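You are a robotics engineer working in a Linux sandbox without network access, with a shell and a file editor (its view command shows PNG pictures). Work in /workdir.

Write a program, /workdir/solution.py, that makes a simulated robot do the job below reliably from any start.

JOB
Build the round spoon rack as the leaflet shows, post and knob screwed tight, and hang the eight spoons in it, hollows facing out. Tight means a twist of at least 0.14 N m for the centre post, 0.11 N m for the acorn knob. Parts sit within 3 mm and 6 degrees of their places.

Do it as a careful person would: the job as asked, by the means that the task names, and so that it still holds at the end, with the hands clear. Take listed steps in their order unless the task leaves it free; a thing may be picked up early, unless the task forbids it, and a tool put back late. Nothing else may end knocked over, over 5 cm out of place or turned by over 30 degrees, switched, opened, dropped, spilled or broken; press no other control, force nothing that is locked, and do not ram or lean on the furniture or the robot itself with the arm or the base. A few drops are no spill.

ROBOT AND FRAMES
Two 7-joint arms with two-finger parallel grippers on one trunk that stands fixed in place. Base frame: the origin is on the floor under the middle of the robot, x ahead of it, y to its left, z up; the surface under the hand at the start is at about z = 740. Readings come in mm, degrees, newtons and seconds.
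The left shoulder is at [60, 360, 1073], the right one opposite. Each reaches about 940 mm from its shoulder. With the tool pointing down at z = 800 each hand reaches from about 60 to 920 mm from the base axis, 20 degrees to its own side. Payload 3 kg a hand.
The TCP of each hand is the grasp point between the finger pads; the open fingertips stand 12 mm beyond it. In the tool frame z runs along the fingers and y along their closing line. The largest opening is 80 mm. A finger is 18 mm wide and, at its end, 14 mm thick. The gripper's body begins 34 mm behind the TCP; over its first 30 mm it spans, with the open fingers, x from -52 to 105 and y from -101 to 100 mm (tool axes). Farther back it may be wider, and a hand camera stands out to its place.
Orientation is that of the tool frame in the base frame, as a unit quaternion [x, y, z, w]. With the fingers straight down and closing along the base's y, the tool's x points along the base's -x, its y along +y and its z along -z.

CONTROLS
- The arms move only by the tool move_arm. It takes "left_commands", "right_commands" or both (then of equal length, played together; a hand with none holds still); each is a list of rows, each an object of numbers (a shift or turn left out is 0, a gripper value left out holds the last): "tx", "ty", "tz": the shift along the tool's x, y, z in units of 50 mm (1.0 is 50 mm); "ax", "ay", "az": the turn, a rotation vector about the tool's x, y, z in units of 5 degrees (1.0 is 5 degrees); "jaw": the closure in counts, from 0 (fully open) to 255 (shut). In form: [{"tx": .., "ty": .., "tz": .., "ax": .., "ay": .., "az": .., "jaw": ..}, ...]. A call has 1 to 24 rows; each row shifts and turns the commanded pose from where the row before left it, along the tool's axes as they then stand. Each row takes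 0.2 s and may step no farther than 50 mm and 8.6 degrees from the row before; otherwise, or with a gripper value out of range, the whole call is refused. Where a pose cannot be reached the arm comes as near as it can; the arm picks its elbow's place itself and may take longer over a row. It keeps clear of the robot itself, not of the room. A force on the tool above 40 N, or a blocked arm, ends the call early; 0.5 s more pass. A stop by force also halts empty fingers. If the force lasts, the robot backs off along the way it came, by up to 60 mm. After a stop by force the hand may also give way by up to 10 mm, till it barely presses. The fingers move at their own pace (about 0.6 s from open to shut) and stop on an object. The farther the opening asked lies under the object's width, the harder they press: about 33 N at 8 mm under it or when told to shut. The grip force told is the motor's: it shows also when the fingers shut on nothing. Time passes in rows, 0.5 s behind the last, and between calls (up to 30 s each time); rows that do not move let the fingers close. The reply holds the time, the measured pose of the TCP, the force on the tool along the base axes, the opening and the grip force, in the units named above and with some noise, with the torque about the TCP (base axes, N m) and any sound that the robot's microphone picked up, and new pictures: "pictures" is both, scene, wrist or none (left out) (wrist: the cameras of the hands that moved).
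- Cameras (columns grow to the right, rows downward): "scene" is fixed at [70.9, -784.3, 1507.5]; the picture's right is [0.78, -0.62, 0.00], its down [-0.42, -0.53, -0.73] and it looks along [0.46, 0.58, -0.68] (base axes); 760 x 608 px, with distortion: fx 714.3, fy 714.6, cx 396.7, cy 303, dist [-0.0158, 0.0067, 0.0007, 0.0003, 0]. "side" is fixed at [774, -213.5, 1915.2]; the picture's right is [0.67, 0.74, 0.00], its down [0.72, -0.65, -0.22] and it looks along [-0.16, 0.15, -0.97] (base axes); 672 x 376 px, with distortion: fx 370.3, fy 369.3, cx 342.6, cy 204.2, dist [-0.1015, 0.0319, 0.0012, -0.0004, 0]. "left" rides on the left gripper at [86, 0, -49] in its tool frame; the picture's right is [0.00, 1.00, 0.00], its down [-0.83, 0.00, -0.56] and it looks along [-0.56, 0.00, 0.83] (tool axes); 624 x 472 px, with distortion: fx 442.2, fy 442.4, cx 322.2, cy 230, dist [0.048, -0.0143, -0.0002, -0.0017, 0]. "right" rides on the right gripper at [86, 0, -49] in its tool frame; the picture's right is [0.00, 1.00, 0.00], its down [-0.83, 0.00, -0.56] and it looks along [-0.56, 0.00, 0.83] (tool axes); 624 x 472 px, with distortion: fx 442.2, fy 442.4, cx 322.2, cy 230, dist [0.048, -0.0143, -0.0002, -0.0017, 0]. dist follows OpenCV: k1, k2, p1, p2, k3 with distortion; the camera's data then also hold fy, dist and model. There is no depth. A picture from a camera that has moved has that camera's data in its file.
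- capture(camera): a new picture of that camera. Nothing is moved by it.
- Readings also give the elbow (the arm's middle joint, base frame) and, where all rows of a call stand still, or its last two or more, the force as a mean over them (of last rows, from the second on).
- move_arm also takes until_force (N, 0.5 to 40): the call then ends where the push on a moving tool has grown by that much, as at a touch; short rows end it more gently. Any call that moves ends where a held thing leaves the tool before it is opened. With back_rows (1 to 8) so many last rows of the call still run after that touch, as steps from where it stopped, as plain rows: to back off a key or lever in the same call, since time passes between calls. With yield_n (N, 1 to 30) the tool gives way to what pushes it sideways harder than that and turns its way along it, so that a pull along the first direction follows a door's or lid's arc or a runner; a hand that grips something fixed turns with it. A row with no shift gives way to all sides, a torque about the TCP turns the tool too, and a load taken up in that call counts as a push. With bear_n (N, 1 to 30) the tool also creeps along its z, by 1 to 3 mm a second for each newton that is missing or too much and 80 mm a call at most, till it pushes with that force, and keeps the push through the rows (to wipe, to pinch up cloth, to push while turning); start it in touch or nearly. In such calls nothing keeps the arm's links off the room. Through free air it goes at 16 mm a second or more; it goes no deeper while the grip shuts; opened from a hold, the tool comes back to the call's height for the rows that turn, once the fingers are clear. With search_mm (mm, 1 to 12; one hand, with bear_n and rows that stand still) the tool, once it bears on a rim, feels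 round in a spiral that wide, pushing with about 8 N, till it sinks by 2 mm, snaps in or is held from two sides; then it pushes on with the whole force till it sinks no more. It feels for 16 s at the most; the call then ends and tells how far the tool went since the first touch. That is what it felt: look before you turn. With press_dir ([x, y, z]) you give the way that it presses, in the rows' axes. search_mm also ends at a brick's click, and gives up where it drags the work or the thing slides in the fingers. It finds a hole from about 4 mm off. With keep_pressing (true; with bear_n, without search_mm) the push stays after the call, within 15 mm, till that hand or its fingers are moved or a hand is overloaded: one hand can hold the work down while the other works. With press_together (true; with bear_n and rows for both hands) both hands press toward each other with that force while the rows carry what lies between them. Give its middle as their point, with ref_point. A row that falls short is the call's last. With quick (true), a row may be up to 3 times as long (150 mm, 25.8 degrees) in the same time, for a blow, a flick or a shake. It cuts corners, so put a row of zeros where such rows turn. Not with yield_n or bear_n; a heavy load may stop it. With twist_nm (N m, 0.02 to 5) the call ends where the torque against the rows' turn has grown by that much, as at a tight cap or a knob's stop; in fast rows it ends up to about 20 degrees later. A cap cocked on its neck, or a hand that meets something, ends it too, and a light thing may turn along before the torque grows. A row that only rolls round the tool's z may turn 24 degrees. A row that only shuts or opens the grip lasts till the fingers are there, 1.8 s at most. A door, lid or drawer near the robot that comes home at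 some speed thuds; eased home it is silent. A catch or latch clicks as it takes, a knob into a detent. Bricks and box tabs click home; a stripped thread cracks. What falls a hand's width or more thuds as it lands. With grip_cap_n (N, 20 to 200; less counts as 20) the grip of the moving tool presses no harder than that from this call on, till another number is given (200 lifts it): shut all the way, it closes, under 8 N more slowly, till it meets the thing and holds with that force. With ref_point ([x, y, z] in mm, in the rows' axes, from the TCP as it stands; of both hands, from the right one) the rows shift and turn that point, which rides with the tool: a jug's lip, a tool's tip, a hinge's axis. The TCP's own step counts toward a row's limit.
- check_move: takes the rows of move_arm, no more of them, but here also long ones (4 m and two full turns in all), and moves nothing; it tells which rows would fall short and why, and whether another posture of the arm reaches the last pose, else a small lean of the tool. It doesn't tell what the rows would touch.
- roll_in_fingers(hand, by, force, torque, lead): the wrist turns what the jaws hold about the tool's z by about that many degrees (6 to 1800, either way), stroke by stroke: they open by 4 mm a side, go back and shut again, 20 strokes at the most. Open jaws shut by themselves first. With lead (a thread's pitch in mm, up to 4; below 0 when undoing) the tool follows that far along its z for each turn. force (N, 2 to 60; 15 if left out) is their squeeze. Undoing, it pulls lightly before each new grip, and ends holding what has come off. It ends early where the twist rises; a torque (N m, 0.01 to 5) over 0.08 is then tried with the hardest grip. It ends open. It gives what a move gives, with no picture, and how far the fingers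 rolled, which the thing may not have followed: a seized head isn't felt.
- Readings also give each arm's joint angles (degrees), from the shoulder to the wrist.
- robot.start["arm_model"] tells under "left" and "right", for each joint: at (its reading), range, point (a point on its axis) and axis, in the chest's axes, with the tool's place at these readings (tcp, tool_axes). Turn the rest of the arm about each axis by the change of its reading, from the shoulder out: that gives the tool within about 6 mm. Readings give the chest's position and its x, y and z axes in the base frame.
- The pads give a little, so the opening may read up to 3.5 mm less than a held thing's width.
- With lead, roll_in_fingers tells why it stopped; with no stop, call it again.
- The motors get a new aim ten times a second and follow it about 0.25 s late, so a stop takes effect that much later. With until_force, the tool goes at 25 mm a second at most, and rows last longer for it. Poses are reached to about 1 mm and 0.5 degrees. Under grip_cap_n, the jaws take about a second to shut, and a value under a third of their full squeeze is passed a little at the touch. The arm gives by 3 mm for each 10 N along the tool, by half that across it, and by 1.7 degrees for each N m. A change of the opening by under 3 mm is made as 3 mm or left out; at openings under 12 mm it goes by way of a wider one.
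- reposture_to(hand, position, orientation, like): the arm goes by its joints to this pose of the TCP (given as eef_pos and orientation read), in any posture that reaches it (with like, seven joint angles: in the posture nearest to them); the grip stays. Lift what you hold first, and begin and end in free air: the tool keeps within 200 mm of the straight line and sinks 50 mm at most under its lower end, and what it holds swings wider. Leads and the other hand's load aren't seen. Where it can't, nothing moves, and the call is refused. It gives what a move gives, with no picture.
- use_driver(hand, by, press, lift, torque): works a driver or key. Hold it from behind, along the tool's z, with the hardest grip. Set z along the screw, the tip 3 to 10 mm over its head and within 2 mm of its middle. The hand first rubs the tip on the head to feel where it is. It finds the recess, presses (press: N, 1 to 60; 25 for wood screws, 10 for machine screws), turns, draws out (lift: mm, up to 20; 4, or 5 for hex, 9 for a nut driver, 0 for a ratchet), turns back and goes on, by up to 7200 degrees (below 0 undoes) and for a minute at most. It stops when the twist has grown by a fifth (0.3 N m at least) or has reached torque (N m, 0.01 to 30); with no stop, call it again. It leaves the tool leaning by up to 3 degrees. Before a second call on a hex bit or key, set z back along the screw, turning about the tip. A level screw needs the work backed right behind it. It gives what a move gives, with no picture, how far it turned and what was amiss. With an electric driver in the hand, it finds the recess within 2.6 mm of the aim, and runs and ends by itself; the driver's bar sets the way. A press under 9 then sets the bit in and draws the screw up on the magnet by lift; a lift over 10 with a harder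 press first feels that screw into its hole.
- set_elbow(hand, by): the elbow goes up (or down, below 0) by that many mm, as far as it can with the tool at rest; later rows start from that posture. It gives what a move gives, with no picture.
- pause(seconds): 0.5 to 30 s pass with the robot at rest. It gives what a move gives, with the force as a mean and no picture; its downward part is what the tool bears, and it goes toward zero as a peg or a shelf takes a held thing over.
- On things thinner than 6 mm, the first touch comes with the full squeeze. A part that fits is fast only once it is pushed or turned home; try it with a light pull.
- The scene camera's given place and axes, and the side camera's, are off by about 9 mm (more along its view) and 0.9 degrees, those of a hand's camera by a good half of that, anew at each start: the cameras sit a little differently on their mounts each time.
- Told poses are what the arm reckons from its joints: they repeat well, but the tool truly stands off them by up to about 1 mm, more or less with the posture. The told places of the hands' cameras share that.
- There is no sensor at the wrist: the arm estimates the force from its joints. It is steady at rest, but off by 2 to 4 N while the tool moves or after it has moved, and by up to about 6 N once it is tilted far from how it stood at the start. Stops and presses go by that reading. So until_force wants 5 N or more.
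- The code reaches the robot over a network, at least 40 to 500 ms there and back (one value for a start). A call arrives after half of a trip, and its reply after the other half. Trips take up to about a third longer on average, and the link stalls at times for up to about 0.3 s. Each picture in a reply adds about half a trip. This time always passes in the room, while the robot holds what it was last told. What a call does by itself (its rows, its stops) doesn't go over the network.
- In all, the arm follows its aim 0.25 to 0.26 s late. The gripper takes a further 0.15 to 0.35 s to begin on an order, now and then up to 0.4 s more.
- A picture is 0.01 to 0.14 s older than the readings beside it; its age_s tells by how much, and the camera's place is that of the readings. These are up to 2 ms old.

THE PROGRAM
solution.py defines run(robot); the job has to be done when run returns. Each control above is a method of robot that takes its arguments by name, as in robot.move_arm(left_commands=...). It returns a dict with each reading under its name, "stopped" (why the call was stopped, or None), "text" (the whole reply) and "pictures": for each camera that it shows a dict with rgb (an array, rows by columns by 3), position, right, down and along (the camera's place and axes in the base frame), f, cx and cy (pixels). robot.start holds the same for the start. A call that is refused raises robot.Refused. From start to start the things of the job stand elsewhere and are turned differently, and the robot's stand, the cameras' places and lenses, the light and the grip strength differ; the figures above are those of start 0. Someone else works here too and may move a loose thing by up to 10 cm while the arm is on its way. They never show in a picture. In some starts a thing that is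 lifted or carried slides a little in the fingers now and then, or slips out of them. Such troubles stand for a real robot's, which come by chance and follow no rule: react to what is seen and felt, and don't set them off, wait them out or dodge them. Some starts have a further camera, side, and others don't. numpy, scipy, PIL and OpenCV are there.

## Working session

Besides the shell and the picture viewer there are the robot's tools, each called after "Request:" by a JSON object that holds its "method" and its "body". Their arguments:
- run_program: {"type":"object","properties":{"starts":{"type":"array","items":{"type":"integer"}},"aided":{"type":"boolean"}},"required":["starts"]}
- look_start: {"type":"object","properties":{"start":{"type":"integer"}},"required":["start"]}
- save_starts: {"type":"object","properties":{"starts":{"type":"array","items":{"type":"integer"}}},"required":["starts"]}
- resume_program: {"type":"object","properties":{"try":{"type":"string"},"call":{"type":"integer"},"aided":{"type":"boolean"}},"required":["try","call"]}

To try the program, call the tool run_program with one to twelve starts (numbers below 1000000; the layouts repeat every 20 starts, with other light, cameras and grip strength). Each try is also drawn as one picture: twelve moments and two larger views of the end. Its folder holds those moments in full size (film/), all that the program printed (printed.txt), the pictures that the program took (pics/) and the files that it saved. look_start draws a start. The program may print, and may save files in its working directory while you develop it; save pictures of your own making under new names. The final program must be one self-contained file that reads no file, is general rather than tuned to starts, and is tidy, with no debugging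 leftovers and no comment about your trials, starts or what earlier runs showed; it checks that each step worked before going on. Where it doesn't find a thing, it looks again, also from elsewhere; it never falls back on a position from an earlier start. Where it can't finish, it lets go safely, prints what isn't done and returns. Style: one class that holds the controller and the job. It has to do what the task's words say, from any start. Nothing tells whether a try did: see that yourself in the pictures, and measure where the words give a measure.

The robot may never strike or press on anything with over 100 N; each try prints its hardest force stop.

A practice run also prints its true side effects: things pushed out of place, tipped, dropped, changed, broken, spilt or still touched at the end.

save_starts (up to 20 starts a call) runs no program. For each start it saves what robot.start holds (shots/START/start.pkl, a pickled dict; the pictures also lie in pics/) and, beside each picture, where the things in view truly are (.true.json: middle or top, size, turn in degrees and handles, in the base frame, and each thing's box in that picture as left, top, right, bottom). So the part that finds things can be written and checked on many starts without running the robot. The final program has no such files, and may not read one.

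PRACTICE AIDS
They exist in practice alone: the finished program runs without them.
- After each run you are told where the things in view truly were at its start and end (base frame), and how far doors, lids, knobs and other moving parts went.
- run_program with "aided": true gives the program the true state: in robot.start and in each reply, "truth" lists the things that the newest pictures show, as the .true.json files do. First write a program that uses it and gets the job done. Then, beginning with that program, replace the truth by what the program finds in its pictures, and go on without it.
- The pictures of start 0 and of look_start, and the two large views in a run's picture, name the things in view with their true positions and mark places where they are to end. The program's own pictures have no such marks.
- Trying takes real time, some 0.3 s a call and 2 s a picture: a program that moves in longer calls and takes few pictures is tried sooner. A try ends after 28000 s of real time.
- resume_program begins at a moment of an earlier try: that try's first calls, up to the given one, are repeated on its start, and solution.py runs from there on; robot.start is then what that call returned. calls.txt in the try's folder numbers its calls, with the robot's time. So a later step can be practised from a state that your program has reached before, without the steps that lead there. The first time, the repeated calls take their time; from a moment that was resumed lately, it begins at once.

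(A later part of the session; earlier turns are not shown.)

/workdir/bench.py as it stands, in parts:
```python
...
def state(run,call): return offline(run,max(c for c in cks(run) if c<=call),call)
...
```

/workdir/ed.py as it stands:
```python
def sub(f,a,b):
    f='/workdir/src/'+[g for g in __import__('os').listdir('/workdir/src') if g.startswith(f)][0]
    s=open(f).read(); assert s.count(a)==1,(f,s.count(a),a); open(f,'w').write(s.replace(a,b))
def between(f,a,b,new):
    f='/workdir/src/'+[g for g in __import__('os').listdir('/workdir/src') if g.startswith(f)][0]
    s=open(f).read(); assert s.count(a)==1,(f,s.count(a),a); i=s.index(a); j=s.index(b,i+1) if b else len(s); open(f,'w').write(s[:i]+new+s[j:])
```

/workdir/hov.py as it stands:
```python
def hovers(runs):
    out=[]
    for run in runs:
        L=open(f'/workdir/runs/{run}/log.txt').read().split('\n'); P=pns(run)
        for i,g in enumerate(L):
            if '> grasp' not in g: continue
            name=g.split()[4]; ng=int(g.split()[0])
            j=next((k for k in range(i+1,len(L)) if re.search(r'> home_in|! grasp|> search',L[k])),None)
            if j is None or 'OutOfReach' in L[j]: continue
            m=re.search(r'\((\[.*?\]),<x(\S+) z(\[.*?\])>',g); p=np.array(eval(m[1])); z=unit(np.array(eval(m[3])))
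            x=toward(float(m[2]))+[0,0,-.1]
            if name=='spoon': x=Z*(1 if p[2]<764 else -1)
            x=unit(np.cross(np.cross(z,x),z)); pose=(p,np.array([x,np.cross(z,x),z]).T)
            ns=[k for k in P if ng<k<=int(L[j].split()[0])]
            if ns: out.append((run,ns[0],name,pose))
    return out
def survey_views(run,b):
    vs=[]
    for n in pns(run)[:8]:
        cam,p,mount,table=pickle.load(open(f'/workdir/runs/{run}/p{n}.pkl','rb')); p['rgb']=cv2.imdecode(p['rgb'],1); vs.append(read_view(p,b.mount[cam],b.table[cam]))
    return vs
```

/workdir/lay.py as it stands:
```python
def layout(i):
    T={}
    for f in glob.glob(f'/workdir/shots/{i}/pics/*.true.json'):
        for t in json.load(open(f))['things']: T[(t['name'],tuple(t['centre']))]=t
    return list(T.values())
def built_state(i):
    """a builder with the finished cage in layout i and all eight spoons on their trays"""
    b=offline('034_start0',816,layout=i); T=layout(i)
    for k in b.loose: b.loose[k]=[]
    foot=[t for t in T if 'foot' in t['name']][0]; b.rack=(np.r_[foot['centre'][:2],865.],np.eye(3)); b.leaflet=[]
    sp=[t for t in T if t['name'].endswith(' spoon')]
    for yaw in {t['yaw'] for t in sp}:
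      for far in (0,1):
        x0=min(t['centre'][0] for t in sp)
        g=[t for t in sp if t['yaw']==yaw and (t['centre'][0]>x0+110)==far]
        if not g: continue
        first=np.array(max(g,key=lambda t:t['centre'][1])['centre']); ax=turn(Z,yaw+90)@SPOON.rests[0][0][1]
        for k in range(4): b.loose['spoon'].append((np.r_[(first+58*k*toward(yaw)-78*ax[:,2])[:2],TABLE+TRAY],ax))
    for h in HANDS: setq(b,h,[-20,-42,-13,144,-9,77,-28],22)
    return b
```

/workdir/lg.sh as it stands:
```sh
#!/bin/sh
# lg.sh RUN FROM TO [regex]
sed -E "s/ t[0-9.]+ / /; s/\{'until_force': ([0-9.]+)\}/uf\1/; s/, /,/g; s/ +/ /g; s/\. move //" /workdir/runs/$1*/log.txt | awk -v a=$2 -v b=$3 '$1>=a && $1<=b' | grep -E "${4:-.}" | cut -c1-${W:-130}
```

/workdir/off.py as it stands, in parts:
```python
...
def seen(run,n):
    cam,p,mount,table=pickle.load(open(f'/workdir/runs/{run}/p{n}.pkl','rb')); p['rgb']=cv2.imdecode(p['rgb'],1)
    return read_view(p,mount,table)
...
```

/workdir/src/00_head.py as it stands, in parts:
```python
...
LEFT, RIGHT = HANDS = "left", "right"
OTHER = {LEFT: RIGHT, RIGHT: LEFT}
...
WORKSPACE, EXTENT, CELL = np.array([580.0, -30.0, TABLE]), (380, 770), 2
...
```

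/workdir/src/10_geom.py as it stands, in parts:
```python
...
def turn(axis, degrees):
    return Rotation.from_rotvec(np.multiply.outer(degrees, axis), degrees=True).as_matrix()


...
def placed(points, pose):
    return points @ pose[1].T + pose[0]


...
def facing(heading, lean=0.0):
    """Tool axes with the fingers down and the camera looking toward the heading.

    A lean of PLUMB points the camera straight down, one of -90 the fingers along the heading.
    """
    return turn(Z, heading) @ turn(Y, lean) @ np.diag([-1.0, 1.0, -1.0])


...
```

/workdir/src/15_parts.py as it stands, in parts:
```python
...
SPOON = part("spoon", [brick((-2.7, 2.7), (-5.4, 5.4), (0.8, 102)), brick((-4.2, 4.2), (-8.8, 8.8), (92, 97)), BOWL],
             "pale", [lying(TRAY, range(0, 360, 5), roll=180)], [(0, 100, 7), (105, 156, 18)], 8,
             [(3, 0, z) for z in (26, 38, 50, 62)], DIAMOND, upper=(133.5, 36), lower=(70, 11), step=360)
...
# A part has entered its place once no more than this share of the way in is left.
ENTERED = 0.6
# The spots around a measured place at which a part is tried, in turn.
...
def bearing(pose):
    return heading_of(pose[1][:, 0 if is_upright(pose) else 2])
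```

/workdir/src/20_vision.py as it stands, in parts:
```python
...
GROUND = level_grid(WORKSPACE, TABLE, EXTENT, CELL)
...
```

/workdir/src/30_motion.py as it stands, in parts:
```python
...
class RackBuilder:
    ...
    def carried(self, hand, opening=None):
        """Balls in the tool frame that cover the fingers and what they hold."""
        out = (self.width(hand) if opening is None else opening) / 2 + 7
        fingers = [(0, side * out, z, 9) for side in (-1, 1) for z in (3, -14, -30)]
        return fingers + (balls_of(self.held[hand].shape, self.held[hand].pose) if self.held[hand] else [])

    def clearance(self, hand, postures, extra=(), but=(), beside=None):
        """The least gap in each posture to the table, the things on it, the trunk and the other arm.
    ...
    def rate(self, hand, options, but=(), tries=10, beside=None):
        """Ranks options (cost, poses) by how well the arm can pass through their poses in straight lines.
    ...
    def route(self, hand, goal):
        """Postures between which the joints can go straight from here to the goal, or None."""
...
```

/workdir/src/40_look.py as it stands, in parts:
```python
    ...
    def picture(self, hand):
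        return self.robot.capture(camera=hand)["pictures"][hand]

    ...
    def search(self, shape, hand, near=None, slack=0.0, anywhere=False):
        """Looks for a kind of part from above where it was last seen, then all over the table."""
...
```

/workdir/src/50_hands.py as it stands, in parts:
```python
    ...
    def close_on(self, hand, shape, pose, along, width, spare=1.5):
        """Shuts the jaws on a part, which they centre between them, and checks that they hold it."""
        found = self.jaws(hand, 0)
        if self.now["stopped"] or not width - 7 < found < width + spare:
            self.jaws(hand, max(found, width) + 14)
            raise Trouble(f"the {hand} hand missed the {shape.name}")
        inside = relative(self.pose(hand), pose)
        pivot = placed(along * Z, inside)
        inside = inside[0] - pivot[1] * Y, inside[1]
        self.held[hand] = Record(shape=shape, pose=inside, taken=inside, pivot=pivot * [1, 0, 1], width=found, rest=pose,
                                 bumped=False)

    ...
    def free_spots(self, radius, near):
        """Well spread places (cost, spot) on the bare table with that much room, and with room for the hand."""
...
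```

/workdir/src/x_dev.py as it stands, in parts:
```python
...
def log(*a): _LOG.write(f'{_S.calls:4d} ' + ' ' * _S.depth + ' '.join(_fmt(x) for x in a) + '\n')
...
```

```bash
cd /workdir && cat > t.py <<'E'
import re,glob,collections
import numpy as np
rows=[]
for f in sorted(glob.glob('runs/0[345]*/log.txt')):
    L=open(f).read().split('\n'); step=None
    for i,l in enumerate(L):
        if '> attempt' in l: step=l.split()[-1]
        if '> close_on right spindle' in l: along=l.split(')')[-1].split()[0]; src='blk' if ', 746.' in l or ', 740.' in l else 'hand'
        if '> insert' in l and step=='mount_spindle':
            g=[]; j=i+1; pt=eval(re.search(r'\[.*?\]',L[j])[0]); zs=[]
            while j<len(L) and '< insert' not in L[j] and '! insert' not in L[j]:
                m=re.search(r'< lower = (\S+)',L[j])
                if m: g.append(float(m[1])); zs.append(eval(re.search(r'\[.*?\]',L[j-1])[0])[2])
                j+=1
            if g: rows.append((f.split('/')[1],int(l.split()[0]),g,zs,pt,along,src,re.search(r'F\[.*?\]',''.join(L[j:j+5]))[0]))
for r in sorted(rows,key=lambda r:r[3][0]):
    if r[2][0]>5.3 or r[3][0]>940: print(*r)
print(np.histogram([r[4][2] for r in rows],np.arange(60,76,1)))
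print(np.histogram([r[3][-1] for r in rows if r[2][-1]<3],np.arange(926,940,1)))
E
python3 t.py
```

```text
048_start138 363 [6.34, -1.86] [935.7, 927.5] [3.6, -0.5, 62.3] 66 blk F[0.0, 1.2, 1.0]
030_start0 293 [5.38, 2.38] [936.3, 933.3] [0.9, -0.0, 63.9] 66 blk F[-2.2, 2.2, -2.1]
048_start138 319 [7.79] [936.7] [1.3, -0.2, 61.9] 66 blk F[-0.5, -0.2, -1.2]
048_start138 310 [8.16] [936.8] [1.6, -0.1, 61.6] 66 blk F[0.9, 1.2, -1.4]
048_start138 328 [8.28] [937.0] [1.3, 0.2, 61.7] 66 blk F[-0.9, 1.0, 0.8]
030_start0 320 [6.71, 2.91] [937.2, 933.4] [1.4, -1.1, 63.5] 66 blk F[-0.4, 1.4, 1.4]
047_start48 524 [5.56, -0.44] [938.7, 932.7] [-0.4, 0.1, 66.1] 66 blk F[-0.1, -0.2, 1.5]
051_start143 765 [5.34, -0.86] [938.8, 932.6] [0.3, 1.2, 66.4] 66.00 hand F[0.2, 1.9, -0.4]
051_start142 467 [6.17] [938.9] [-22.2, 0.9, 61.9] 66 blk F[1.0, -0.6, -0.2]
048_start128 292 [5.44, -0.56] [939.0, 933.0] [-0.5, 0.1, 66.6] 66 blk F[0.8, 1.3, -0.3]
048_start124 332 [6.36, -1.74] [939.3, 931.2] [-0.1, 0.5, 65.9] 66 blk F[-2.1, 0.8, 0.3]
038_start55 246 [5.94, -0.86] [939.4, 932.6] [-0.4, 0.6, 66.5] 66 blk F[-0.1, -0.9, -0.3]
038_start61 476 [5.43, -1.97] [939.4, 932.0] [-12.4, -0.3, 65.8] 66 blk F[1.0, 0.5, 0.0]
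047_start46 352 [5.54, -0.76] [939.4, 933.1] [-0.5, 0.2, 66.9] 66 blk F[0.3, 0.2, -0.2]
047_start50 353 [6.02, 0.12] [939.4, 933.5] [0.0, -0.2, 66.4] 66 blk F[1.2, -0.5, 0.7]
048_start130 340 [5.72, -0.08] [939.4, 933.6] [-1.2, 0.0, 66.7] 66 blk F[2.1, 0.1, 1.9]
048_start138 438 [6.04, -0.06] [939.4, 933.3] [-0.2, -0.1, 66.4] 66 blk F[-0.2, 1.4, 0.4]
048_start127 360 [6.13, -0.17] [939.5, 933.2] [-0.8, 1.1, 66.4] 66 blk F[0.7, 1.8, 1.3]
048_start128 366 [5.95, 0.05] [939.5, 933.6] [-0.7, 0.5, 66.6] 66 blk F[1.0, 2.3, 0.0]
038_start61 424 [5.83, -1.87] [939.6, 931.9] [-31.4, -0.1, 58.9] 66 blk F[-1.5, 0.2, 1.6]
051_start137 512 [5.96, -2.84] [939.6, 930.8] [-22.8, -0.1, 62.6] 66 blk F[-1.5, 0.1, -2.1]
047_start50 532 [6.97, -0.63] [939.7, 932.1] [-11.7, -0.4, 64.7] 66 blk F[0.0, -0.1, -0.8]
051_start135 369 [6.03] [939.7] [-0.4, -0.5, 66.7] 66 blk F[-2.7, 0.2, -8.1]
048_start128 341 [5.32, -0.98] [939.8, 933.5] [-0.2, 0.1, 67.5] 66 blk F[2.1, 1.6, -1.8]
048_start125 389 [5.34, -1.66] [939.9, 932.9] [-1.1, -0.4, 67.6] 66 blk F[0.6, 1.2, 0.9]
051_start131 587 [5.34, -1.46] [939.9, 933.1] [-0.8, 0.9, 67.6] 66 blk F[-1.3, 2.1, -0.9]
051_start135 386 [6.77] [939.9] [0.8, -0.3, 66.1] 66 blk F[-1.8, 2.5, -7.2]
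038_start67 440 [6.18, -0.52] [940.0, 933.3] [-0.5, 0.4, 66.8] 66 blk F[-1.1, 0.0, 1.1]
048_start121 320 [5.59, -0.91] [940.0, 933.5] [-12.7, -0.3, 66.2] 66 blk F[0.1, 0.3, 0.6]
051_start132 367 [6.01] [940.2] [0.2, -0.5, 67.2] 66 blk F[-1.5, 0.0, 1.6]
036_start50 319 [6.43, -0.37] [940.3, 933.5] [-0.5, 0.4, 66.9] 66 blk F[0.5, 0.7, -0.7]
038_start56 347 [3.57, -3.83] [940.5, 933.1] [-11.7, 0.1, 68.9] 66 blk F[-0.6, -0.4, 0.8]
051_start137 478 [7.6] [942.1] [-25.3, 0.2, 62.6] 66 blk F[-0.7, 0.3, -1.9]
048_start123 448 [8.8] [942.2] [-0.3, -0.3, 66.4] 66 blk F[-1.2, 0.2, 0.5]
047_start48 412 [8.58] [942.3] [-0.7, 0.2, 66.7] 66 blk F[-2.2, 0.6, 0.9]
051_start142 476 [7.81] [942.3] [-24.9, 0.6, 62.7] 66 blk F[0.3, -1.4, 0.5]
051_start142 485 [7.68] [942.3] [-24.2, 0.4, 62.6] 66 blk F[0.6, -1.3, 0.5]
048_start125 355 [8.42] [942.4] [-0.9, 1.1, 67.0] 66 blk F[-0.1, 2.6, -0.2]
038_start54 403 [8.88] [942.5] [0.2, -0.1, 66.6] 66 blk F[-0.1, -0.3, -0.1]
038_start69 441 [7.87] [942.6] [-26.6, -1.5, 62.3] 66 blk F[-1.7, 0.0, -0.9]
048_start129 384 [7.93] [942.6] [-13.8, -0.0, 66.3] 66 blk F[0.5, -1.1, -2.1]
048_start129 451 [7.44, 2.24] [942.7, 937.5] [-22.9, -1.3, 64.3] 66 blk F[0.3, 0.1, -0.6]
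038_start69 348 [8.85] [942.8] [-13.1, -0.2, 65.7] 66 blk F[0.0, -0.1, -0.2]
047_start49 607 [8.84] [942.9] [-2.1, -0.4, 67.0] 66.00 hand F[-0.6, 1.1, -0.2]
036_start43 271 [6.9, 6.8] [943.0, 942.9] [-3.3, 0.9, 69.1] 66 blk F[-1.1, -0.6, -0.1]
036_start43 283 [7.66] [943.1] [-2.8, 0.6, 68.4] 66 blk F[0.6, -0.7, -0.3]
047_start43 350 [7.18, -2.82] [943.1, 933.1] [-2.5, 0.0, 68.9] 66 blk F[-0.9, -0.7, 1.3]
048_start129 442 [7.51] [943.1] [-24.7, -0.1, 64.0] 66 blk F[0.2, 1.1, -1.6]
047_start43 341 [7.72] [943.2] [-2.4, -0.2, 68.5] 66 blk F[0.9, -0.7, 0.5]
048_start125 413 [8.78] [943.2] [-1.7, 0.2, 67.4] 66 blk F[-1.0, 1.4, -1.0]
036_start43 259 [7.31, 6.71] [943.3, 942.7] [-2.5, -0.8, 69.0] 66 blk F[-0.2, -1.5, -0.1]
(array([  0,   6,  22,  24,   7,  44, 156, 105,  12,   3,   0,   0,   0,
         0,   0]), array([60, 61, 62, 63, 64, 65, 66, 67, 68, 69, 70, 71, 72, 73, 74, 75]))
(array([  2,   6,   2,   7,  16,  17,  84, 215,  10,   3,   0,   1,   0]), array([926, 927, 928, 929, 930, 931, 932, 933, 934, 935, 936, 937, 938,
       939]))
```

```bash
cd /workdir && cat dry.py off.py | head -80; cat > t2.py <<'E'
exec(open('bench.py').read())
b=state('051_start137',1422)
print(b.rack[0], b.loose['spoon'])
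pose=b.loose['spoon'][0]
pt=placed(70*Z,pose)
r=b.rate(LEFT,[(0,[(pt+rise*Z,facing(bearing(pose))) for rise in (85,10)])],but=(RIGHT,),tries=4)
print(r)
for c,n,q in r: print(b.route(LEFT,q), b.clearance(LEFT,q[None],b.carried(LEFT)))
print([(round(c,1),s[:2].tolist()) for c,s in b.free_spots(30+156/3,np.array([480,60,740.]))])
cv2.imwrite('v/a.png',np.uint8(np.clip(b.room*2,0,255))[::-1,::-1])
E
python3 t2.py
```

```text
exec(open('bench.py').read())
class Got(Exception): pass
def dry(b):
    def travel(hand,goal,pose):
        if b.route(hand,goal) is None: return False
        raise Got(hand,goal,pose)
    b.travel=travel; b.park=lambda h:None
    def jaws(h,w): b.now[h+'_width']=w
    b.jaws=jaws
    for h in HANDS: setq(b,h,[-20,-42,-13,144,-9,77,-28])
    return b
if __name__=='__main__':
  for run,ck,name in (('038_start56',cks('038_start56')[-2],'spindle'),('038_start53',47,'knob')):
    b=dry(offline(run,ck)); t0=time.time()
    try: b.bring_near(K[name],b.loose[name])
    except Got as g: print(run,g.args[0],g.args[2][0],g.args[2][1][:,2],time.time()-t0)
    except Trouble as e: print(run,e,time.time()-t0)
  run='038_start58'; b=offline(run,138); keep=dict(b.loose); b.take_stock(survey_views(run,b)); b.loose=keep
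  q=b.posture(LEFT); dry(b); setq(b,LEFT,q); t0=time.time()
  try: b.set_down(LEFT)
  except Got as g: print(run,g.args[0],g.args[2][0],time.time()-t0)
# offline builder: exec after tools.py
import re,ast
for f in sorted(glob.glob('/workdir/src/[3-9]*.py')): _src=globals().get('_src','')+open(f).read()
def log(*a): pass
exec(_src); del _src
K={s.name:s for s in KINDS}
def offline(run,ck,call=None,layout=None):
    layout=int(run.split('start')[1])%20 if layout is None else layout
    start=pickle.load(open(f'/workdir/shots/{layout}/start.pkl','rb'))
    b=RackBuilder(Record(start=start,Refused=RuntimeError)); b.now=dict(start)
    st=pickle.load(open(f'/workdir/runs/{run}/ck{ck}.pkl','rb'))
    st['built']=[(K[n],p) for n,p in st['built']]
    st['held']={h: v and Record(**{**v,'shape':K[v['shape']]}) for h,v in st['held'].items()}
    vars(b).update(st)
    for l in open(f'/workdir/runs/{run}/log.txt'):
        m=re.match(r'\s*(\d+)\s+\. \w+ ([lr]) (\[.*?\]) F.* w([\d.]+) q(\[.*?\])',l)
        if m and int(m[1])<=(call or ck): setq(b,{'l':LEFT,'r':RIGHT}[m[2]],ast.literal_eval(m[5]),float(m[4]))
    return b
def setq(b,h,q,w=None):
    p,a=tool_poses(b.arm[h],np.array([q],float)); b.now[h+'_joint angles']=list(q); b.now[h+'_eef_pos']=p[0]; b.now[h+'_orientation']=Rotation.from_matrix(a[0]).as_quat(); b.aim[h]=(p[0],a[0])
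    if w is not None: b.now[h+'_width']=w
def seen(run,n):
    cam,p,mount,table=pickle.load(open(f'/workdir/runs/{run}/p{n}.pkl','rb')); p['rgb']=cv2.imdecode(p['rgb'],1)
    return read_view(p,mount,table)
def cks(run): return sorted(int(f.split('/ck')[-1][:-4]) for f in glob.glob(f'/workdir/runs/{run}/ck*.pkl'))
def pns(run): return sorted(int(f.split('/p')[-1][:-4]) for f in glob.glob(f'/workdir/runs/{run}/p[0-9]*.pkl'))
def top(run,b,c,r=260,S=1.0,ns=None):
    vs=[]
    for n in ns or pns(run)[:8]:
        cam,p,mount,table=pickle.load(open(f'/workdir/runs/{run}/p{n}.pkl','rb')); p['rgb']=cv2.imdecode(p['rgb'],1)
        v=read_view(p,b.mount[cam],b.table[cam]); v.shades={k:np.float32(p['rgb'][:v.colour.shape[0],:,i]) for i,k in enumerate('rgb')}; vs.append(v)
    m=level_maps(vs,level_grid(c,750,r,1/S))
    im=np.dstack([m[k] for k in 'rgb'])[::-1,::-1]; return np.uint8(255*(im/255)**.7)
[487.46 -79.45 865.  ] [(array([ 492.53, -281.04,  742.7 ]), array([[-0.04, -0.5 ,  0.87],
       [ 0.02, -0.87, -0.5 ],
       [ 1.  ,  0.  ,  0.05]]))]
[]
[(np.float64(1.6), [668.0, 208.0]), (np.float64(1.9), [668.0, 268.0]), (np.float64(1.9), [728.0, 196.0]), (np.float64(2.1), [476.0, 376.0]), (np.float64(2.1), [728.0, 256.0]), (np.float64(2.1), [776.0, 172.0]), (np.float64(2.1), [536.0, 376.0]), (np.float64(2.2), [668.0, 328.0]), (np.float64(2.2), [596.0, 376.0]), (np.float64(2.3), [776.0, 232.0]), (np.float64(2.4), [440.0, 412.0]), (np.float64(2.4), [728.0, 316.0]), (np.float64(2.4), [500.0, 424.0]), (np.float64(2.4), [836.0, 148.0]), (np.float64(2.5), [656.0, 388.0]), (np.float64(2.5), [560.0, 424.0]), (np.float64(2.5), [824.0, 208.0]), (np.float64(2.5), [776.0, 292.0]), (np.float64(2.5), [704.0, 364.0]), (np.float64(2.6), [392.0, 436.0]), (np.float64(2.6), [620.0, 424.0]),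 (np.float64(2.6), [332.0, 424.0]), (np.float64(2.7), [464.0, 460.0]), (np.float64(2.7), [824.0, 268.0]), (np.float64(2.7), [764.0, 352.0]), (np.float64(2.8), [524.0, 472.0]), (np.float64(2.8), [692.0, 424.0]), (np.float64(2.8), [584.0, 472.0]), (np.float64(2.8), [812.0, 328.0]), (np.float64(2.9), [740.0, 400.0]), (np.float64(2.9), [416.0, 484.0]), (np.float64(2.9), [356.0, 472.0]), (np.float64(2.9), [656.0, 460.0]), (np.float64(3.0), [860.0, 304.0]), (np.float64(3.1), [800.0, 388.0]), (np.float64(3.1), [512.0, -404.0]), (np.float64(3.1), [728.0, 460.0]), (np.float64(3.2), [848.0, 364.0]), (np.float64(3.2), [776.0, 436.0]), (np.float64(3.2), [692.0, 496.0])]
```

```bash
cd /workdir && W=200 ./lg.sh 051_start137 1041 1372 'close_on|see_load|slipped|DROP|> grasp|left the tool|hung' | grep -v '> see_load' | head -70;  W=200 ./lg.sh 051_start135 1022 1076 'close_on|see_load|slipped|DROP|> grasp|left the tool|hung' | grep -v '> see_load' 
```

```text
1041 DROP spoon left travel (460.00,202.50,824.40)
1041 ! present Trouble the spoon slipped out of the left hand
1041 ! hand_over Trouble the spoon slipped out of the left hand
1041 ! fetch Trouble the spoon slipped out of the left hand
1041 ! hang_spoon Trouble the spoon slipped out of the left hand
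1066 > grasp left spoon ([414.2,183.2,758.5],<x-31.7 z[55.7,12.6,-5.1]>)
1076 > close_on left spoon ([413.2,180.2,766.3],<x-8.4 z[55.3,13.3,-7.1]>) 70 11 1.50
1083 < see_load = {pose=([500.4,91.5,846.3],<x53.5 z[1.1,1.3,57.3]>) marks=2 outline=0.87 worth=1.07}
1088 > close_on right spoon ([500.4,91.5,846.3],<x53.5 z[1.1,1.3,57.3]>) 133.50 36
1097 < see_load = {pose=([408.8,-48.4,895.8],<x156.7 z[0.8,-0.2,57.3]>) marks=4 outline=0.89 worth=1.29}
1106 hung 0.77 ([-1.3,1.2,-0.9],<x-0.9 z[0.4,-0.3,57.3]>)
1136 > grasp left spoon ([253.1,248.6,757.5],<x154.8 z[57.2,3.7,0.0]>)
1146 > close_on left spoon ([253.7,247.4,757.5],<x154.9 z[57.2,3.8,0.0]>) 70 11 1.50
1153 < see_load = {pose=([508.1,100.6,845.1],<x38.3 z[-0.3,0.4,57.3]>) marks=2 outline=0.93 worth=1.13}
1158 > close_on right spoon ([508.1,100.6,845.1],<x38.3 z[-0.3,0.4,57.3]>) 133.50 36
1160 l [508.3,100.2,915.1] F[-2.7,-3.3,1.9] Tz0.16 w32.0 q[5,35,4,109,57,98,-148] STOP stopped in row 1 (right hand): the held thing left the tool; the commanded pose is now the measured one 
1164 ! come_over Trouble the spoon slipped out of the right hand
1164 ! hang_spoon Trouble the spoon slipped out of the right hand
1191 > grasp left spoon ([451.2,264.8,757.5],<x150.2 z[57.3,-0.9,0.0]>)
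1201 > close_on left spoon ([450.0,263.7,757.5],<x150.3 z[57.3,-0.8,0.0]>) 70 11 1.50
1208 < see_load = {pose=([506.4,98.6,845.9],<x49.6 z[-0.8,-0.4,57.3]>) marks=1 outline=0.93 worth=1.01}
1213 > close_on right spoon ([506.4,98.6,845.9],<x49.6 z[-0.8,-0.4,57.3]>) 133.50 36
1222 < see_load = {pose=([554.6,-126.6,893.5],<x-34.5 z[0.9,-1.0,57.3]>) marks=4 outline=0.89 worth=1.29}
1230 hung 0.79 ([-1.0,-0.3,-1.0],<x-0.2 z[0.3,-0.2,57.3]>)
1230 > grasp left spoon ([249.4,306.8,757.5],<x154.7 z[57.2,3.6,0.0]>)
1240 > close_on left spoon ([249.8,305.4,757.5],<x154.9 z[57.2,3.8,0.0]>) 70 11 1.50
1247 < see_load = {pose=([437.9,100.9,845.3],<x38.7 z[-0.6,0.4,57.3]>) marks=2 outline=0.93 worth=1.13}
1252 > close_on right spoon ([437.9,100.9,845.3],<x38.7 z[-0.6,0.4,57.3]>) 133.50 36
1254 l [437.9,100.7,915.5] F[-1.5,-2.3,4.5] Tz0.16 w32.0 q[-7,28,18,124,55,90,-151] STOP stopped in row 1 (right hand): the held thing left the tool; the commanded pose is now the measured one 
1257 ! come_over Trouble the spoon slipped out of the right hand
1257 ! hang_spoon Trouble the spoon slipped out of the right hand
1284 > grasp left spoon ([435.8,111.3,757.5],<x-48.7 z[-53.9,19.5,0.0]>)
1294 > close_on left spoon ([437.5,110.0,758.7],<x-166.4 z[-54.3,17.9,-4.0]>) 70 11 1.50
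1301 < see_load = {pose=([430.5,91.9,846.0],<x47.4 z[0.9,1.9,57.3]>) marks=1 outline=0.91 worth=1.01}
1306 > close_on right spoon ([430.5,91.9,846.0],<x47.4 z[0.9,1.9,57.3]>) 133.50 36
1314 < see_load = {pose=([501.6,-161.4,896.2],<x-78.4 z[-0.3,0.9,57.3]>) marks=4 outline=0.90 worth=1.30}
1322 hung 0.80 ([-1.1,1.3,-0.8],<x0.5 z[0.4,-0.2,57.3]>)
1322 > grasp left spoon ([597.0,-41.4,742.7],<x-104.7 z[14.5,55.4,2.7]>) (15,11) 0
1325 > grasp right spoon ([597.0,-41.4,742.7],<x-104.7 z[14.5,55.4,2.7]>) (15,11) 0
1326 > grasp left spoon ([597.0,-41.4,742.7],<x-104.7 z[14.5,55.4,2.7]>) (128,36) 0
1334 > close_on left spoon ([597.3,-42.4,742.7],<x-104.8 z[14.6,55.3,2.7]>) 128 36 1.50
1344 > grasp left spoon ([456.5,415.0,742.7],<x150.0 z[49.6,-28.6,2.7]>)
1351 > close_on left spoon ([457.2,414.4,742.7],<x150.2 z[49.6,-28.5,2.7]>) 70 11 1.50
1358 < see_load = {pose=([433.2,94.5,844.6],<x50.3 z[-0.2,0.5,57.3]>) marks=2 outline=0.96 worth=1.16}
1363 > close_on right spoon ([433.2,94.5,844.6],<x50.3 z[-0.2,0.5,57.3]>) 133.50 36
1371 r [440.3,-145.6,1028.4] F[-2.3,0.6,-2.4] Tz0.05 w0.0 q[34,-16,-4,143,-1,53,-24] STOP stopped in row 5 (right hand): the held thing left the tool; the commanded pose is now the measured one ['hear
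1371 ! fit_in Trouble the spoon slipped out of the right hand
1371 ! hang_spoon Trouble the spoon slipped out of the right hand
1022 DROP spoon left travel (623.10,182.70,803.60)
1022 ! present Trouble the spoon slipped out of the left hand
1022 ! hand_over Trouble the spoon slipped out of the left hand
1022 ! fetch Trouble the spoon slipped out of the left hand
1022 ! hang_spoon Trouble the spoon slipped out of the left hand
1047 > grasp left spoon ([367.9,239.9,757.5],<x154.3 z[57.2,3.1,0.0]>)
1057 > close_on left spoon ([364.3,239.4,757.5],<x154.3 z[57.2,3.2,0.0]>) 70 11 1.50
1064 < see_load = {pose=([465.1,-1.7,846.5],<x50.8 z[-1.6,-1.6,57.3]>) marks=1 outline=0.89 worth=0.97}
1069 > close_on right spoon ([465.1,-1.7,846.5],<x50.8 z[-1.6,-1.6,57.3]>) 133.50 36
1075 . repo r [486.5,-50.1,1001.4] F[-1.8,2.7,0.3] Tz-0.04 w3.6 q[32,0,4,129,0,48,-131] STOP stopped (right hand): the held thing left the tool; the commanded pose is now the measured one 
1075 ! come_over Trouble the spoon slipped out of the right hand
1075 ! hang_spoon Trouble the spoon slipped out of the right hand
```

```bash
cd /workdir && W=170 ./lg.sh 051_start137 1141 1165;  W=170 ./lg.sh 051_start135 1063 1076
```

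```text
1141 . repo l [339.0,235.8,841.5] F[2.0,-0.1,0.4] Tz0.11 w21.8 q[18,-4,7,163,-8,36,38] 
1143 l [333.7,241.2,812.9] F[1.6,-1.3,-0.5] Tz0.16 w21.8 q[17,2,7,164,-12,30,40] 
1143 > home_in left [0.0,0.0,0.0] [323.5,252.1,760.0] <x-174.1 z[-10.7,11.0,-55.2]> (14,6)
1144 l [323.8,251.7,773.9] F[-0.3,-0.5,1.4] Tz0.0 w21.8 q[17,10,4,164,-19,21,45] uf14 
1145 l [323.6,252.1,766.6] F[-1.7,-1.0,0.7] Tz0.07 w21.8 q[18,12,3,164,-21,20,46] uf14 
1145 < home_in = [323.2,252.6,760.0]
1146 l [323.2,252.4,760.2] F[-0.6,-2.1,0.9] Tz0.05 w21.8 q[18,13,2,164,-22,19,47] uf10 
1146 > close_on left spoon ([253.7,247.4,757.5],<x154.9 z[57.2,3.8,0.0]>) 70 11 1.50
1147 l [323.2,252.3,760.3] F[0.1,-1.5,0.7] Tz0.08 w10.2 q[19,13,2,164,-23,19,48] 
1148 l [328.8,246.3,788.7] F[1.3,-0.5,-0.3] Tz0.03 w10.2 q[18,7,5,164,-17,24,44] 
1149 l [335.4,240.3,823.0] F[0.8,-2.9,0.5] Tz0.1 w10.2 q[18,-1,7,164,-10,32,39] 
1149 < pick = True
1149 > hand_over
1150 r [329.6,-560.3,1150.1] F[-1.6,-0.5,-2.1] Tz0.05 w55.7 q[-21,-42,-12,144,-8,77,-28] 
1150 > present
1150 REFUSED reposture_to it found no way there; nothing moved
1151 . repo l [394.1,190.0,834.7] F[-1.2,-1.7,1.5] Tz0.07 w10.2 q[10,17,7,136,23,65,-54] 
1152 . repo l [508.5,100.3,915.1] F[-1.7,-3.4,3.2] Tz0.13 w10.2 q[5,35,4,108,57,98,-148] 
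1152 < present = -130
1153 > see_load left view1153
1153 < see_load = {pose=([508.1,100.6,845.1],<x38.3 z[-0.3,0.4,57.3]>) marks=2 outline=0.93 worth=1.13}
1154 . repo r [551.6,-317.6,1145.8] F[-1.2,0.1,-3.3] Tz0.1 w55.7 q[8,-12,0,121,-7,71,-99] 
1155 . repo r [506.2,101.8,1050.5] F[-0.5,0.5,-1.8] Tz-0.06 w55.7 q[32,18,16,98,-6,65,-169] 
1156 r [507.0,101.5,1021.3] F[-2.1,0.8,-1.3] Tz0.15 w55.7 q[32,20,16,100,-7,61,-168] 
1156 > home_in right [0.0,0.0,0.0] [507.4,101.5,978.5] <x38.3 z[0.3,-0.4,-57.3]> (10,0)
1157 r [507.1,101.5,989.1] F[-0.4,-0.3,-2.2] Tz0.09 w55.7 q[32,22,16,102,-8,57,-168] uf14 
1158 r [507.6,100.9,979.1] F[-1.3,-0.9,-0.9] Tz-0.05 w55.7 q[32,22,16,103,-8,56,-168] uf14 
1158 < home_in = [507.4,102.0,978.5]
1158 > close_on right spoon ([508.1,100.6,845.1],<x38.3 z[-0.3,0.4,57.3]>) 133.50 36
1159 r [507.6,100.8,979.2] F[-1.4,-0.7,-1.0] Tz-0.15 w33.3 q[32,22,16,103,-8,56,-167] 
1160 l [508.3,100.2,915.1] F[-2.7,-3.3,1.9] Tz0.16 w32.0 q[5,35,4,109,57,98,-148] STOP stopped in row 1 (right hand): the held thing left the tool; the commanded pose is 
1161 l [565.2,167.8,930.8] F[-2.2,-3.1,3.7] Tz0.27 w32.0 q[0,40,2,96,53,107,-145] 
1162 . repo l [493.5,399.8,1063.8] F[-0.7,-2.0,2.1] Tz0.03 w32.0 q[-10,-1,-5,120,22,92,-87] 
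1163 . repo l [329.6,560.1,1149.8] F[1.5,-1.9,-0.2] Tz0.04 w32.0 q[-21,-42,-12,144,-8,77,-28] 
1163 > come_over ((0,([439.7,-145.8,785.0],<x-125.7 z[0.0,0.0,57.3]>),0),(0,([500.8,-160.2,785.0],<x-80.7 z[0.0,0.0,57.3]>),0),(0,([554.1,-127.1,785.0],<x-35.7 z[0.0,0.0,
1164 . repo r [591.3,-40.2,1155.2] F[-0.8,-0.8,-3.0] Tz-0.03 w0.0 q[25,11,7,92,-2,78,-130] 
1164 ! come_over Trouble the spoon slipped out of the right hand
1164 ! hang_spoon Trouble the spoon slipped out of the right hand
1164 > back_off
1165 r [591.4,-40.2,1155.2] F[-0.9,-0.7,-2.9] Tz-0.02 w12.2 q[25,11,7,92,-2,78,-130] 
1165 < attempt = False
1165 wall 3114 cpu 202 {'reposture_to': 858,'capture': 181,'move_arm': 1733}
1165 > attempt hang_spoon
1165 > hang_spoon
1165 > fetch spoon
1165 > pick spoon
1165 > search spoon right anywhere=True
1063 . repo l [466.6,-0.5,915.2] F[0.8,-0.6,-1.7] Tz-0.31 w9.9 q[14,38,5,110,70,98,-148] 
1063 < present = -130
1064 > see_load left view1064
1064 < see_load = {pose=([465.1,-1.7,846.5],<x50.8 z[-1.6,-1.6,57.3]>) marks=1 outline=0.89 worth=0.97}
1065 . repo r [496.1,-338.7,1121.5] F[-1.4,2.1,1.7] Tz-0.11 w56.1 q[8,-22,-4,135,-5,66,-108] 
1066 . repo r [459.4,-6.7,1052.5] F[0.8,3.2,-0.6] Tz-0.08 w56.1 q[35,-3,6,125,1,55,-190] 
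1067 r [459.6,-7.2,1022.3] F[-0.7,3.9,-0.1] Tz-0.03 w56.1 q[35,0,6,127,0,51,-190] 
1067 > home_in right [0.0,0.0,0.0] [461.4,-5.5,979.9] <x50.8 z[1.6,1.6,-57.3]> (10,0)
1068 r [461.3,-5.4,989.7] F[-0.4,3.0,0.3] Tz-0.08 w56.1 q[35,3,6,129,0,46,-189] uf14 
1069 r [461.2,-5.5,979.8] F[-0.2,3.8,0.7] Tz-0.01 w56.1 q[35,4,6,129,0,45,-189] uf14 
1069 < home_in = [461.6,-5.6,979.9]
1069 > close_on right spoon ([465.1,-1.7,846.5],<x50.8 z[-1.6,-1.6,57.3]>) 133.50 36
1070 r [461.3,-6.0,979.8] F[1.4,2.0,0.4] Tz0.16 w33.9 q[35,3,6,129,0,45,-189] 
1071 l [466.5,0.1,915.0] F[1.0,-0.4,-0.1] Tz-0.29 w32.1 q[14,38,6,110,70,98,-149] 
1072 l [523.5,69.2,915.3] F[1.5,-3.1,-0.4] Tz-0.53 w32.1 q[8,42,3,101,64,106,-147] 
1073 . repo l [490.5,345.6,1049.4] F[1.1,-1.4,-1.6] Tz-0.22 w32.1 q[-3,0,-8,123,28,91,-87] 
1074 . repo l [330.0,560.1,1150.1] F[1.4,-1.8,0.9] Tz0.04 w32.1 q[-20,-42,-13,144,-9,77,-28] 
1074 > come_over ((0,([565.0,-152.0,785.0],<x-164.9 z[0.0,0.0,57.3]>),0),(0,([603.2,-201.8,785.0],<x-119.9 z[0.0,0.0,57.3]>),0),(0,([665.5,-209.9,785.0],<x-74.9 z[0.0,0.0
1075 . repo r [486.5,-50.1,1001.4] F[-1.8,2.7,0.3] Tz-0.04 w3.6 q[32,0,4,129,0,48,-131] STOP stopped (right hand): the held thing left the tool; the commanded pose is now
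1075 ! come_over Trouble the spoon slipped out of the right hand
1075 ! hang_spoon Trouble the spoon slipped out of the right hand
1075 > back_off
1075 < attempt = False
1075 wall 2599 cpu 196 {'reposture_to': 700,'capture': 132,'move_arm': 1430}
1075 > attempt hang_spoon
1075 > hang_spoon
1075 > fetch spoon
1075 > pick spoon
1075 > search spoon right anywhere=True
1076 . repo r [499.3,-359.2,1097.6] F[-0.1,2.6,-1.2] Tz-0.1 w0.0 q[6,-20,-5,136,-4,63,-80] 
```

```bash
cd /workdir && cat > t.py <<'E'
import re,glob,collections
import numpy as np
rows=[]
for f in sorted(glob.glob('runs/0[345]*/log.txt')):
    L=open(f).read().split('\n'); step=None
    for i,l in enumerate(L):
        if '> close_on right spoon' in l and '133.50' in l:
            ws=[]; j=i+1; slip=''
            while j<len(L) and '< attempt' not in L[j] and '> let_go' not in L[j]:
                m=re.search(r'\. \w+ r .* w([\d.]+) ',L[j])
                if m: ws.append(float(m[1]))
                if 'DROP' in L[j]: slip='DROP'
                if 'slipped' in L[j] and not slip: slip='slip'
                j+=1
            rows.append((f.split('/')[1],int(l.split()[0]),ws[:1]+ws[1:2]+ws[-2:],slip))
print(len(rows),np.histogram([r[2][0] for r in rows],np.arange(28,38,0.5)))
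for r in rows:
    if r[3]=='slip' or r[2][0]<34: print(r)
E
python3 t.py
```

```text
279 (array([  0,   0,   0,   0,   0,   0,   0,   0,   0,   0,   3,  10, 158,
        95,   1,   9,   1,   0,   0]), array([28. , 28.5, 29. , 29.5, 30. , 30.5, 31. , 31.5, 32. , 32.5, 33. ,
       33.5, 34. , 34.5, 35. , 35.5, 36. , 36.5, 37. , 37.5]))
('034_start0', 875, [33.8, 33.8, 33.8, 33.8], '')
('034_start0', 913, [33.8, 33.8, 33.8, 33.8], '')
('036_start43', 810, [33.8, 33.8, 33.8, 33.8], '')
('036_start43', 998, [0.0, 50.0, 0.0, 50.0], '')
('036_start50', 826, [34.3, 0.0, 0.0, 12.0], 'slip')
('038_start57', 856, [0.0, 50.0, 50.0, 50.0], '')
('038_start57', 1093, [33.2, 33.2, 0.0, 11.9], 'slip')
('038_start57', 1152, [33.9, 33.9, 33.6, 33.6], '')
('047_start48', 1310, [33.7, 33.7, 33.7, 33.7], '')
('047_start48', 1388, [33.7, 33.7, 33.3, 33.3], '')
('048_start121', 966, [33.9, 33.9, 33.9, 33.9], '')
('048_start123', 1062, [34.6, 0.0, 0.0, 11.9], 'slip')
('051_start135', 1069, [33.9, 3.6, 33.9, 3.6], 'slip')
('051_start137', 1158, [33.3, 0.0, 0.0, 12.2], 'slip')
('051_start137', 1252, [33.3, 0.0, 0.0, 12.2], 'slip')
('051_start137', 1363, [34.6, 34.6, 0.0, 12.2], 'slip')
('051_start143', 1170, [33.8, 33.8, 33.8, 33.8], '')
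('051_start143', 1247, [33.8, 0.0, 0.0, 12.0], 'slip')
```

```bash
cd /workdir && cat > t.py <<'E'
import re,glob,collections
import numpy as np
rows=[]
for f in sorted(glob.glob('runs/0[345]*/log.txt')):
    L=open(f).read().split('\n'); step=None
    for i,l in enumerate(L):
        if '< present' in l: h=float(l.split()[-1])
        if '> close_on left spoon' in l: wl=re.search(r' w([\d.]+) ',L[i+1])[1]; z=re.search(r'\[.*?\]',l)[0]
        if '> close_on right spoon' in l and '133.50' in l:
            x=float(re.search(r'<x(\S+)',l)[1])
            ws=[]; j=i+1; slip=''
            while j<len(L) and '< attempt' not in L[j] and '> let_go' not in L[j]:
                m=re.search(r'\. \w+ r .* w([\d.]+) ',L[j])
                if m: ws.append(float(m[1]))
                if 'DROP' in L[j]: slip='DROP'
                if 'slipped' in L[j] and not slip: slip='slip'
                j+=1
            d=(x-h+90)%180-90
            rows.append((f.split('/')[1],int(l.split()[0]),round(d,1),round((x-h)%360),wl,ws[0],slip,z))
print(np.histogram([r[2] for r in rows],np.arange(-14,15,1)))
for r in rows:
    if r[6]=='slip' or r[5]<34 or abs(r[2])>4 or abs(r[3]-180)>90: print(*r)
E
python3 t.py; cat > t2.py <<'E'
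exec(open('bench.py').read())
ims=[]
for run,n in (('051_start137',1153),('051_start137',1208),('051_start135',1064),('051_start137',1247)):
    v=seen(run,n); ims.append(cv2.resize(v.picture['rgb'],None,fx=1,fy=1))
cv2.imwrite('v/a.png',np.vstack([np.hstack(ims[:2]),np.hstack(ims[2:])])[...,::-1])
E
python3 t2.py
```

```text
(array([  0,   0,   3,   1,   0,   0,   0,   0,   1,   1,   0,   3,  13,
       111, 113,  17,   9,   2,   1,   0,   0,   1,   1,   1,   0,   1,
         0,   0]), array([-14, -13, -12, -11, -10,  -9,  -8,  -7,  -6,  -5,  -4,  -3,  -2,
        -1,   0,   1,   2,   3,   4,   5,   6,   7,   8,   9,  10,  11,
        12,  13,  14]))
034_start0 838 -0.7 359 10.1 34.4  [452.7, 268.7, 763.0]
034_start0 875 -0.7 359 10.1 33.8  [461.6, 211.6, 762.4]
034_start0 913 0.1 0 10.1 33.8  [470.4, 154.1, 762.1]
036_start43 810 11.0 191 10.4 33.8  [615.5, 107.3, 757.5]
036_start43 998 1.9 182 10.4 0.0  [430.5, 253.5, 766.3]
036_start50 826 0.4 180 10.1 34.3 slip [364.2, 334.7, 757.5]
038_start57 856 -0.2 180 9.8 0.0  [535.4, 145.7, 757.5]
038_start57 983 -5.6 174 10.1 34.3  [253.3, 247.8, 757.5]
038_start57 1093 -10.8 169 10.1 33.2 slip [249.7, 305.3, 757.5]
038_start57 1152 -4.3 176 10.1 33.9  [392.6, -176.0, 742.7]
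038_start57 1231 8.4 188 10.1 34.3  [685.4, 397.8, 742.7]
038_start69 788 9.3 189 10.1 34.3  [519.4, 15.9, 757.5]
047_start44 1132 0.7 1 10.3 34.6  [477.4, 239.4, 754.3]
047_start48 1310 2.4 2 10.0 33.7  [382.4, 134.1, 759.1]
047_start48 1388 0.0 180 10.0 33.7  [367.2, 199.4, 757.5]
047_start48 1595 4.3 4 10.4 34.0  [544.9, 208.4, 771.7]
047_start48 1632 0.1 0 10.0 34.0  [379.4, 299.3, 743.5]
047_start48 1701 -0.3 360 10.0 34.0  [540.2, 305.1, 743.5]
047_start49 1195 -11.7 348 9.6 34.0 DROP [461.0, -17.7, 743.5]
048_start121 966 -0.2 180 10.1 33.9  [280.9, 288.8, 757.5]
048_start123 1062 1.3 181 10.3 34.6 slip [430.1, 194.8, 757.5]
048_start127 779 7.8 188 10.3 34.6  [495.4, 248.4, 757.5]
051_start135 1069 0.8 181 9.9 33.9 slip [364.3, 239.4, 757.5]
051_start135 1240 0.6 1 9.9 34.2  [417.0, 34.5, 749.3]
051_start137 1158 -11.7 168 10.2 33.3 slip [253.7, 247.4, 757.5]
051_start137 1252 -11.3 169 10.2 33.3 slip [249.8, 305.4, 757.5]
051_start137 1363 0.3 180 10.2 34.6 slip [457.2, 414.4, 742.7]
051_start143 1170 0.0 180 10.1 33.8  [620.7, 166.2, 757.5]
051_start143 1247 0.4 180 10.1 33.8 slip [623.3, 223.5, 757.5]
```

View /workdir/v/a.png

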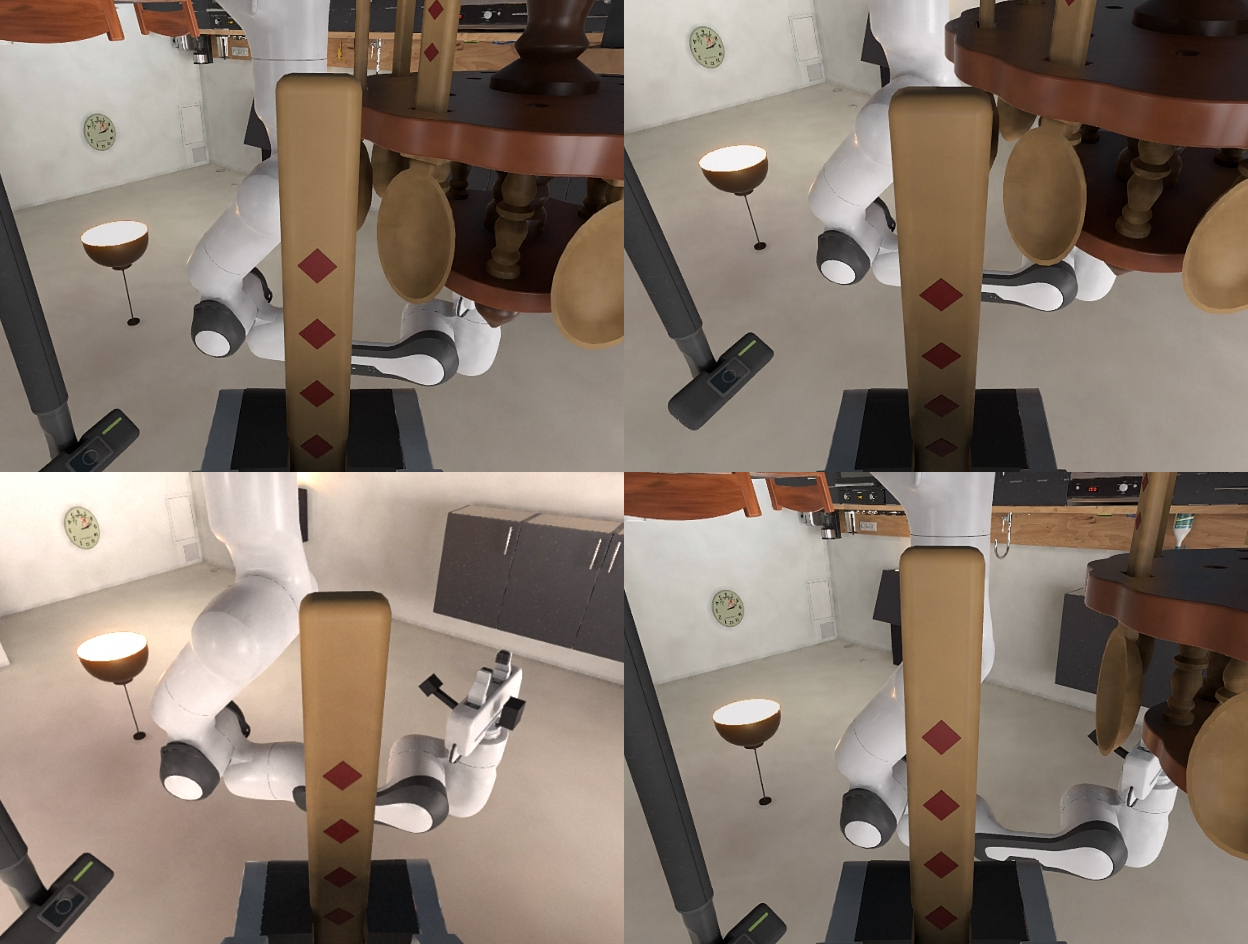

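```bash
cd /workdir && cat > t.py <<'E'
exec(open('ed.py').read())
sub('50','''        """Shuts the jaws on a part, which they centre between them, and checks that they hold it."""''',
'''        """Shuts the jaws on a part, which they centre and, if flat, square between them, and checks the hold."""''')
sub('50','''        pivot = placed(along * Z, inside)
        inside = inside[0] - pivot[1] * Y, inside[1]
        self.held[hand] = Record(shape=shape, pose=inside, taken=inside, pivot=pivot * [1, 0, 1], width=found, rest=pose,
                                 bumped=False)''','''        pivot, axes = placed(along * Z, inside) * [1, 0, 1], inside[1]
        if shape is SPOON:
            axes = turn(np.cross(axes[:, 1], Y), np.degrees(np.sign(axes[1, 1]))) @ axes
        inside = pivot - along * axes[:, 2], axes
        self.held[hand] = Record(shape=shape, pose=inside, taken=inside, pivot=pivot, width=found, rest=pose,
                                 bumped=False)''')
sub('15','ENTERED = 0.6','ENTERED = 0.72')
E
python3 t.py; cat > t2.py <<'E'
exec(open('bench.py').read())
b=state('051_start137',1422)
pose=b.loose['spoon'][0]; b.loose['spoon']=[]
G=GROUND[::20,::20]; pl=G.reshape(-1,3); pl=pl[(pl[:,0]>230)&(pl[:,0]<850)&(abs(pl[:,1])<450)]
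im=cv2.cvtColor(np.uint8(np.clip(b.room*2,0,255)),8); im[b.room>82,0]=0
for h,col,r in ((LEFT,(0,0,255),6),(RIGHT,(0,160,0),3)):
    opts=[(0,[(p+z*Z,facing(hd)) for z in (95,18)]) for p in pl for hd in (-90,-30,30)]
    for c,n,q in b.rate(h,opts,but=(OTHER[h],),tries=4):
        p=(pl[n//3]-GROUND[0,0])[:2]/CELL; cv2.circle(im,(int(p[1]),int(p[0])),r,col,1)
cv2.imwrite('v/a.png',cv2.resize(im[::-1,::-1],None,fx=1.4,fy=1.4))
E
python3 t2.py
```

```text
(no output)
```

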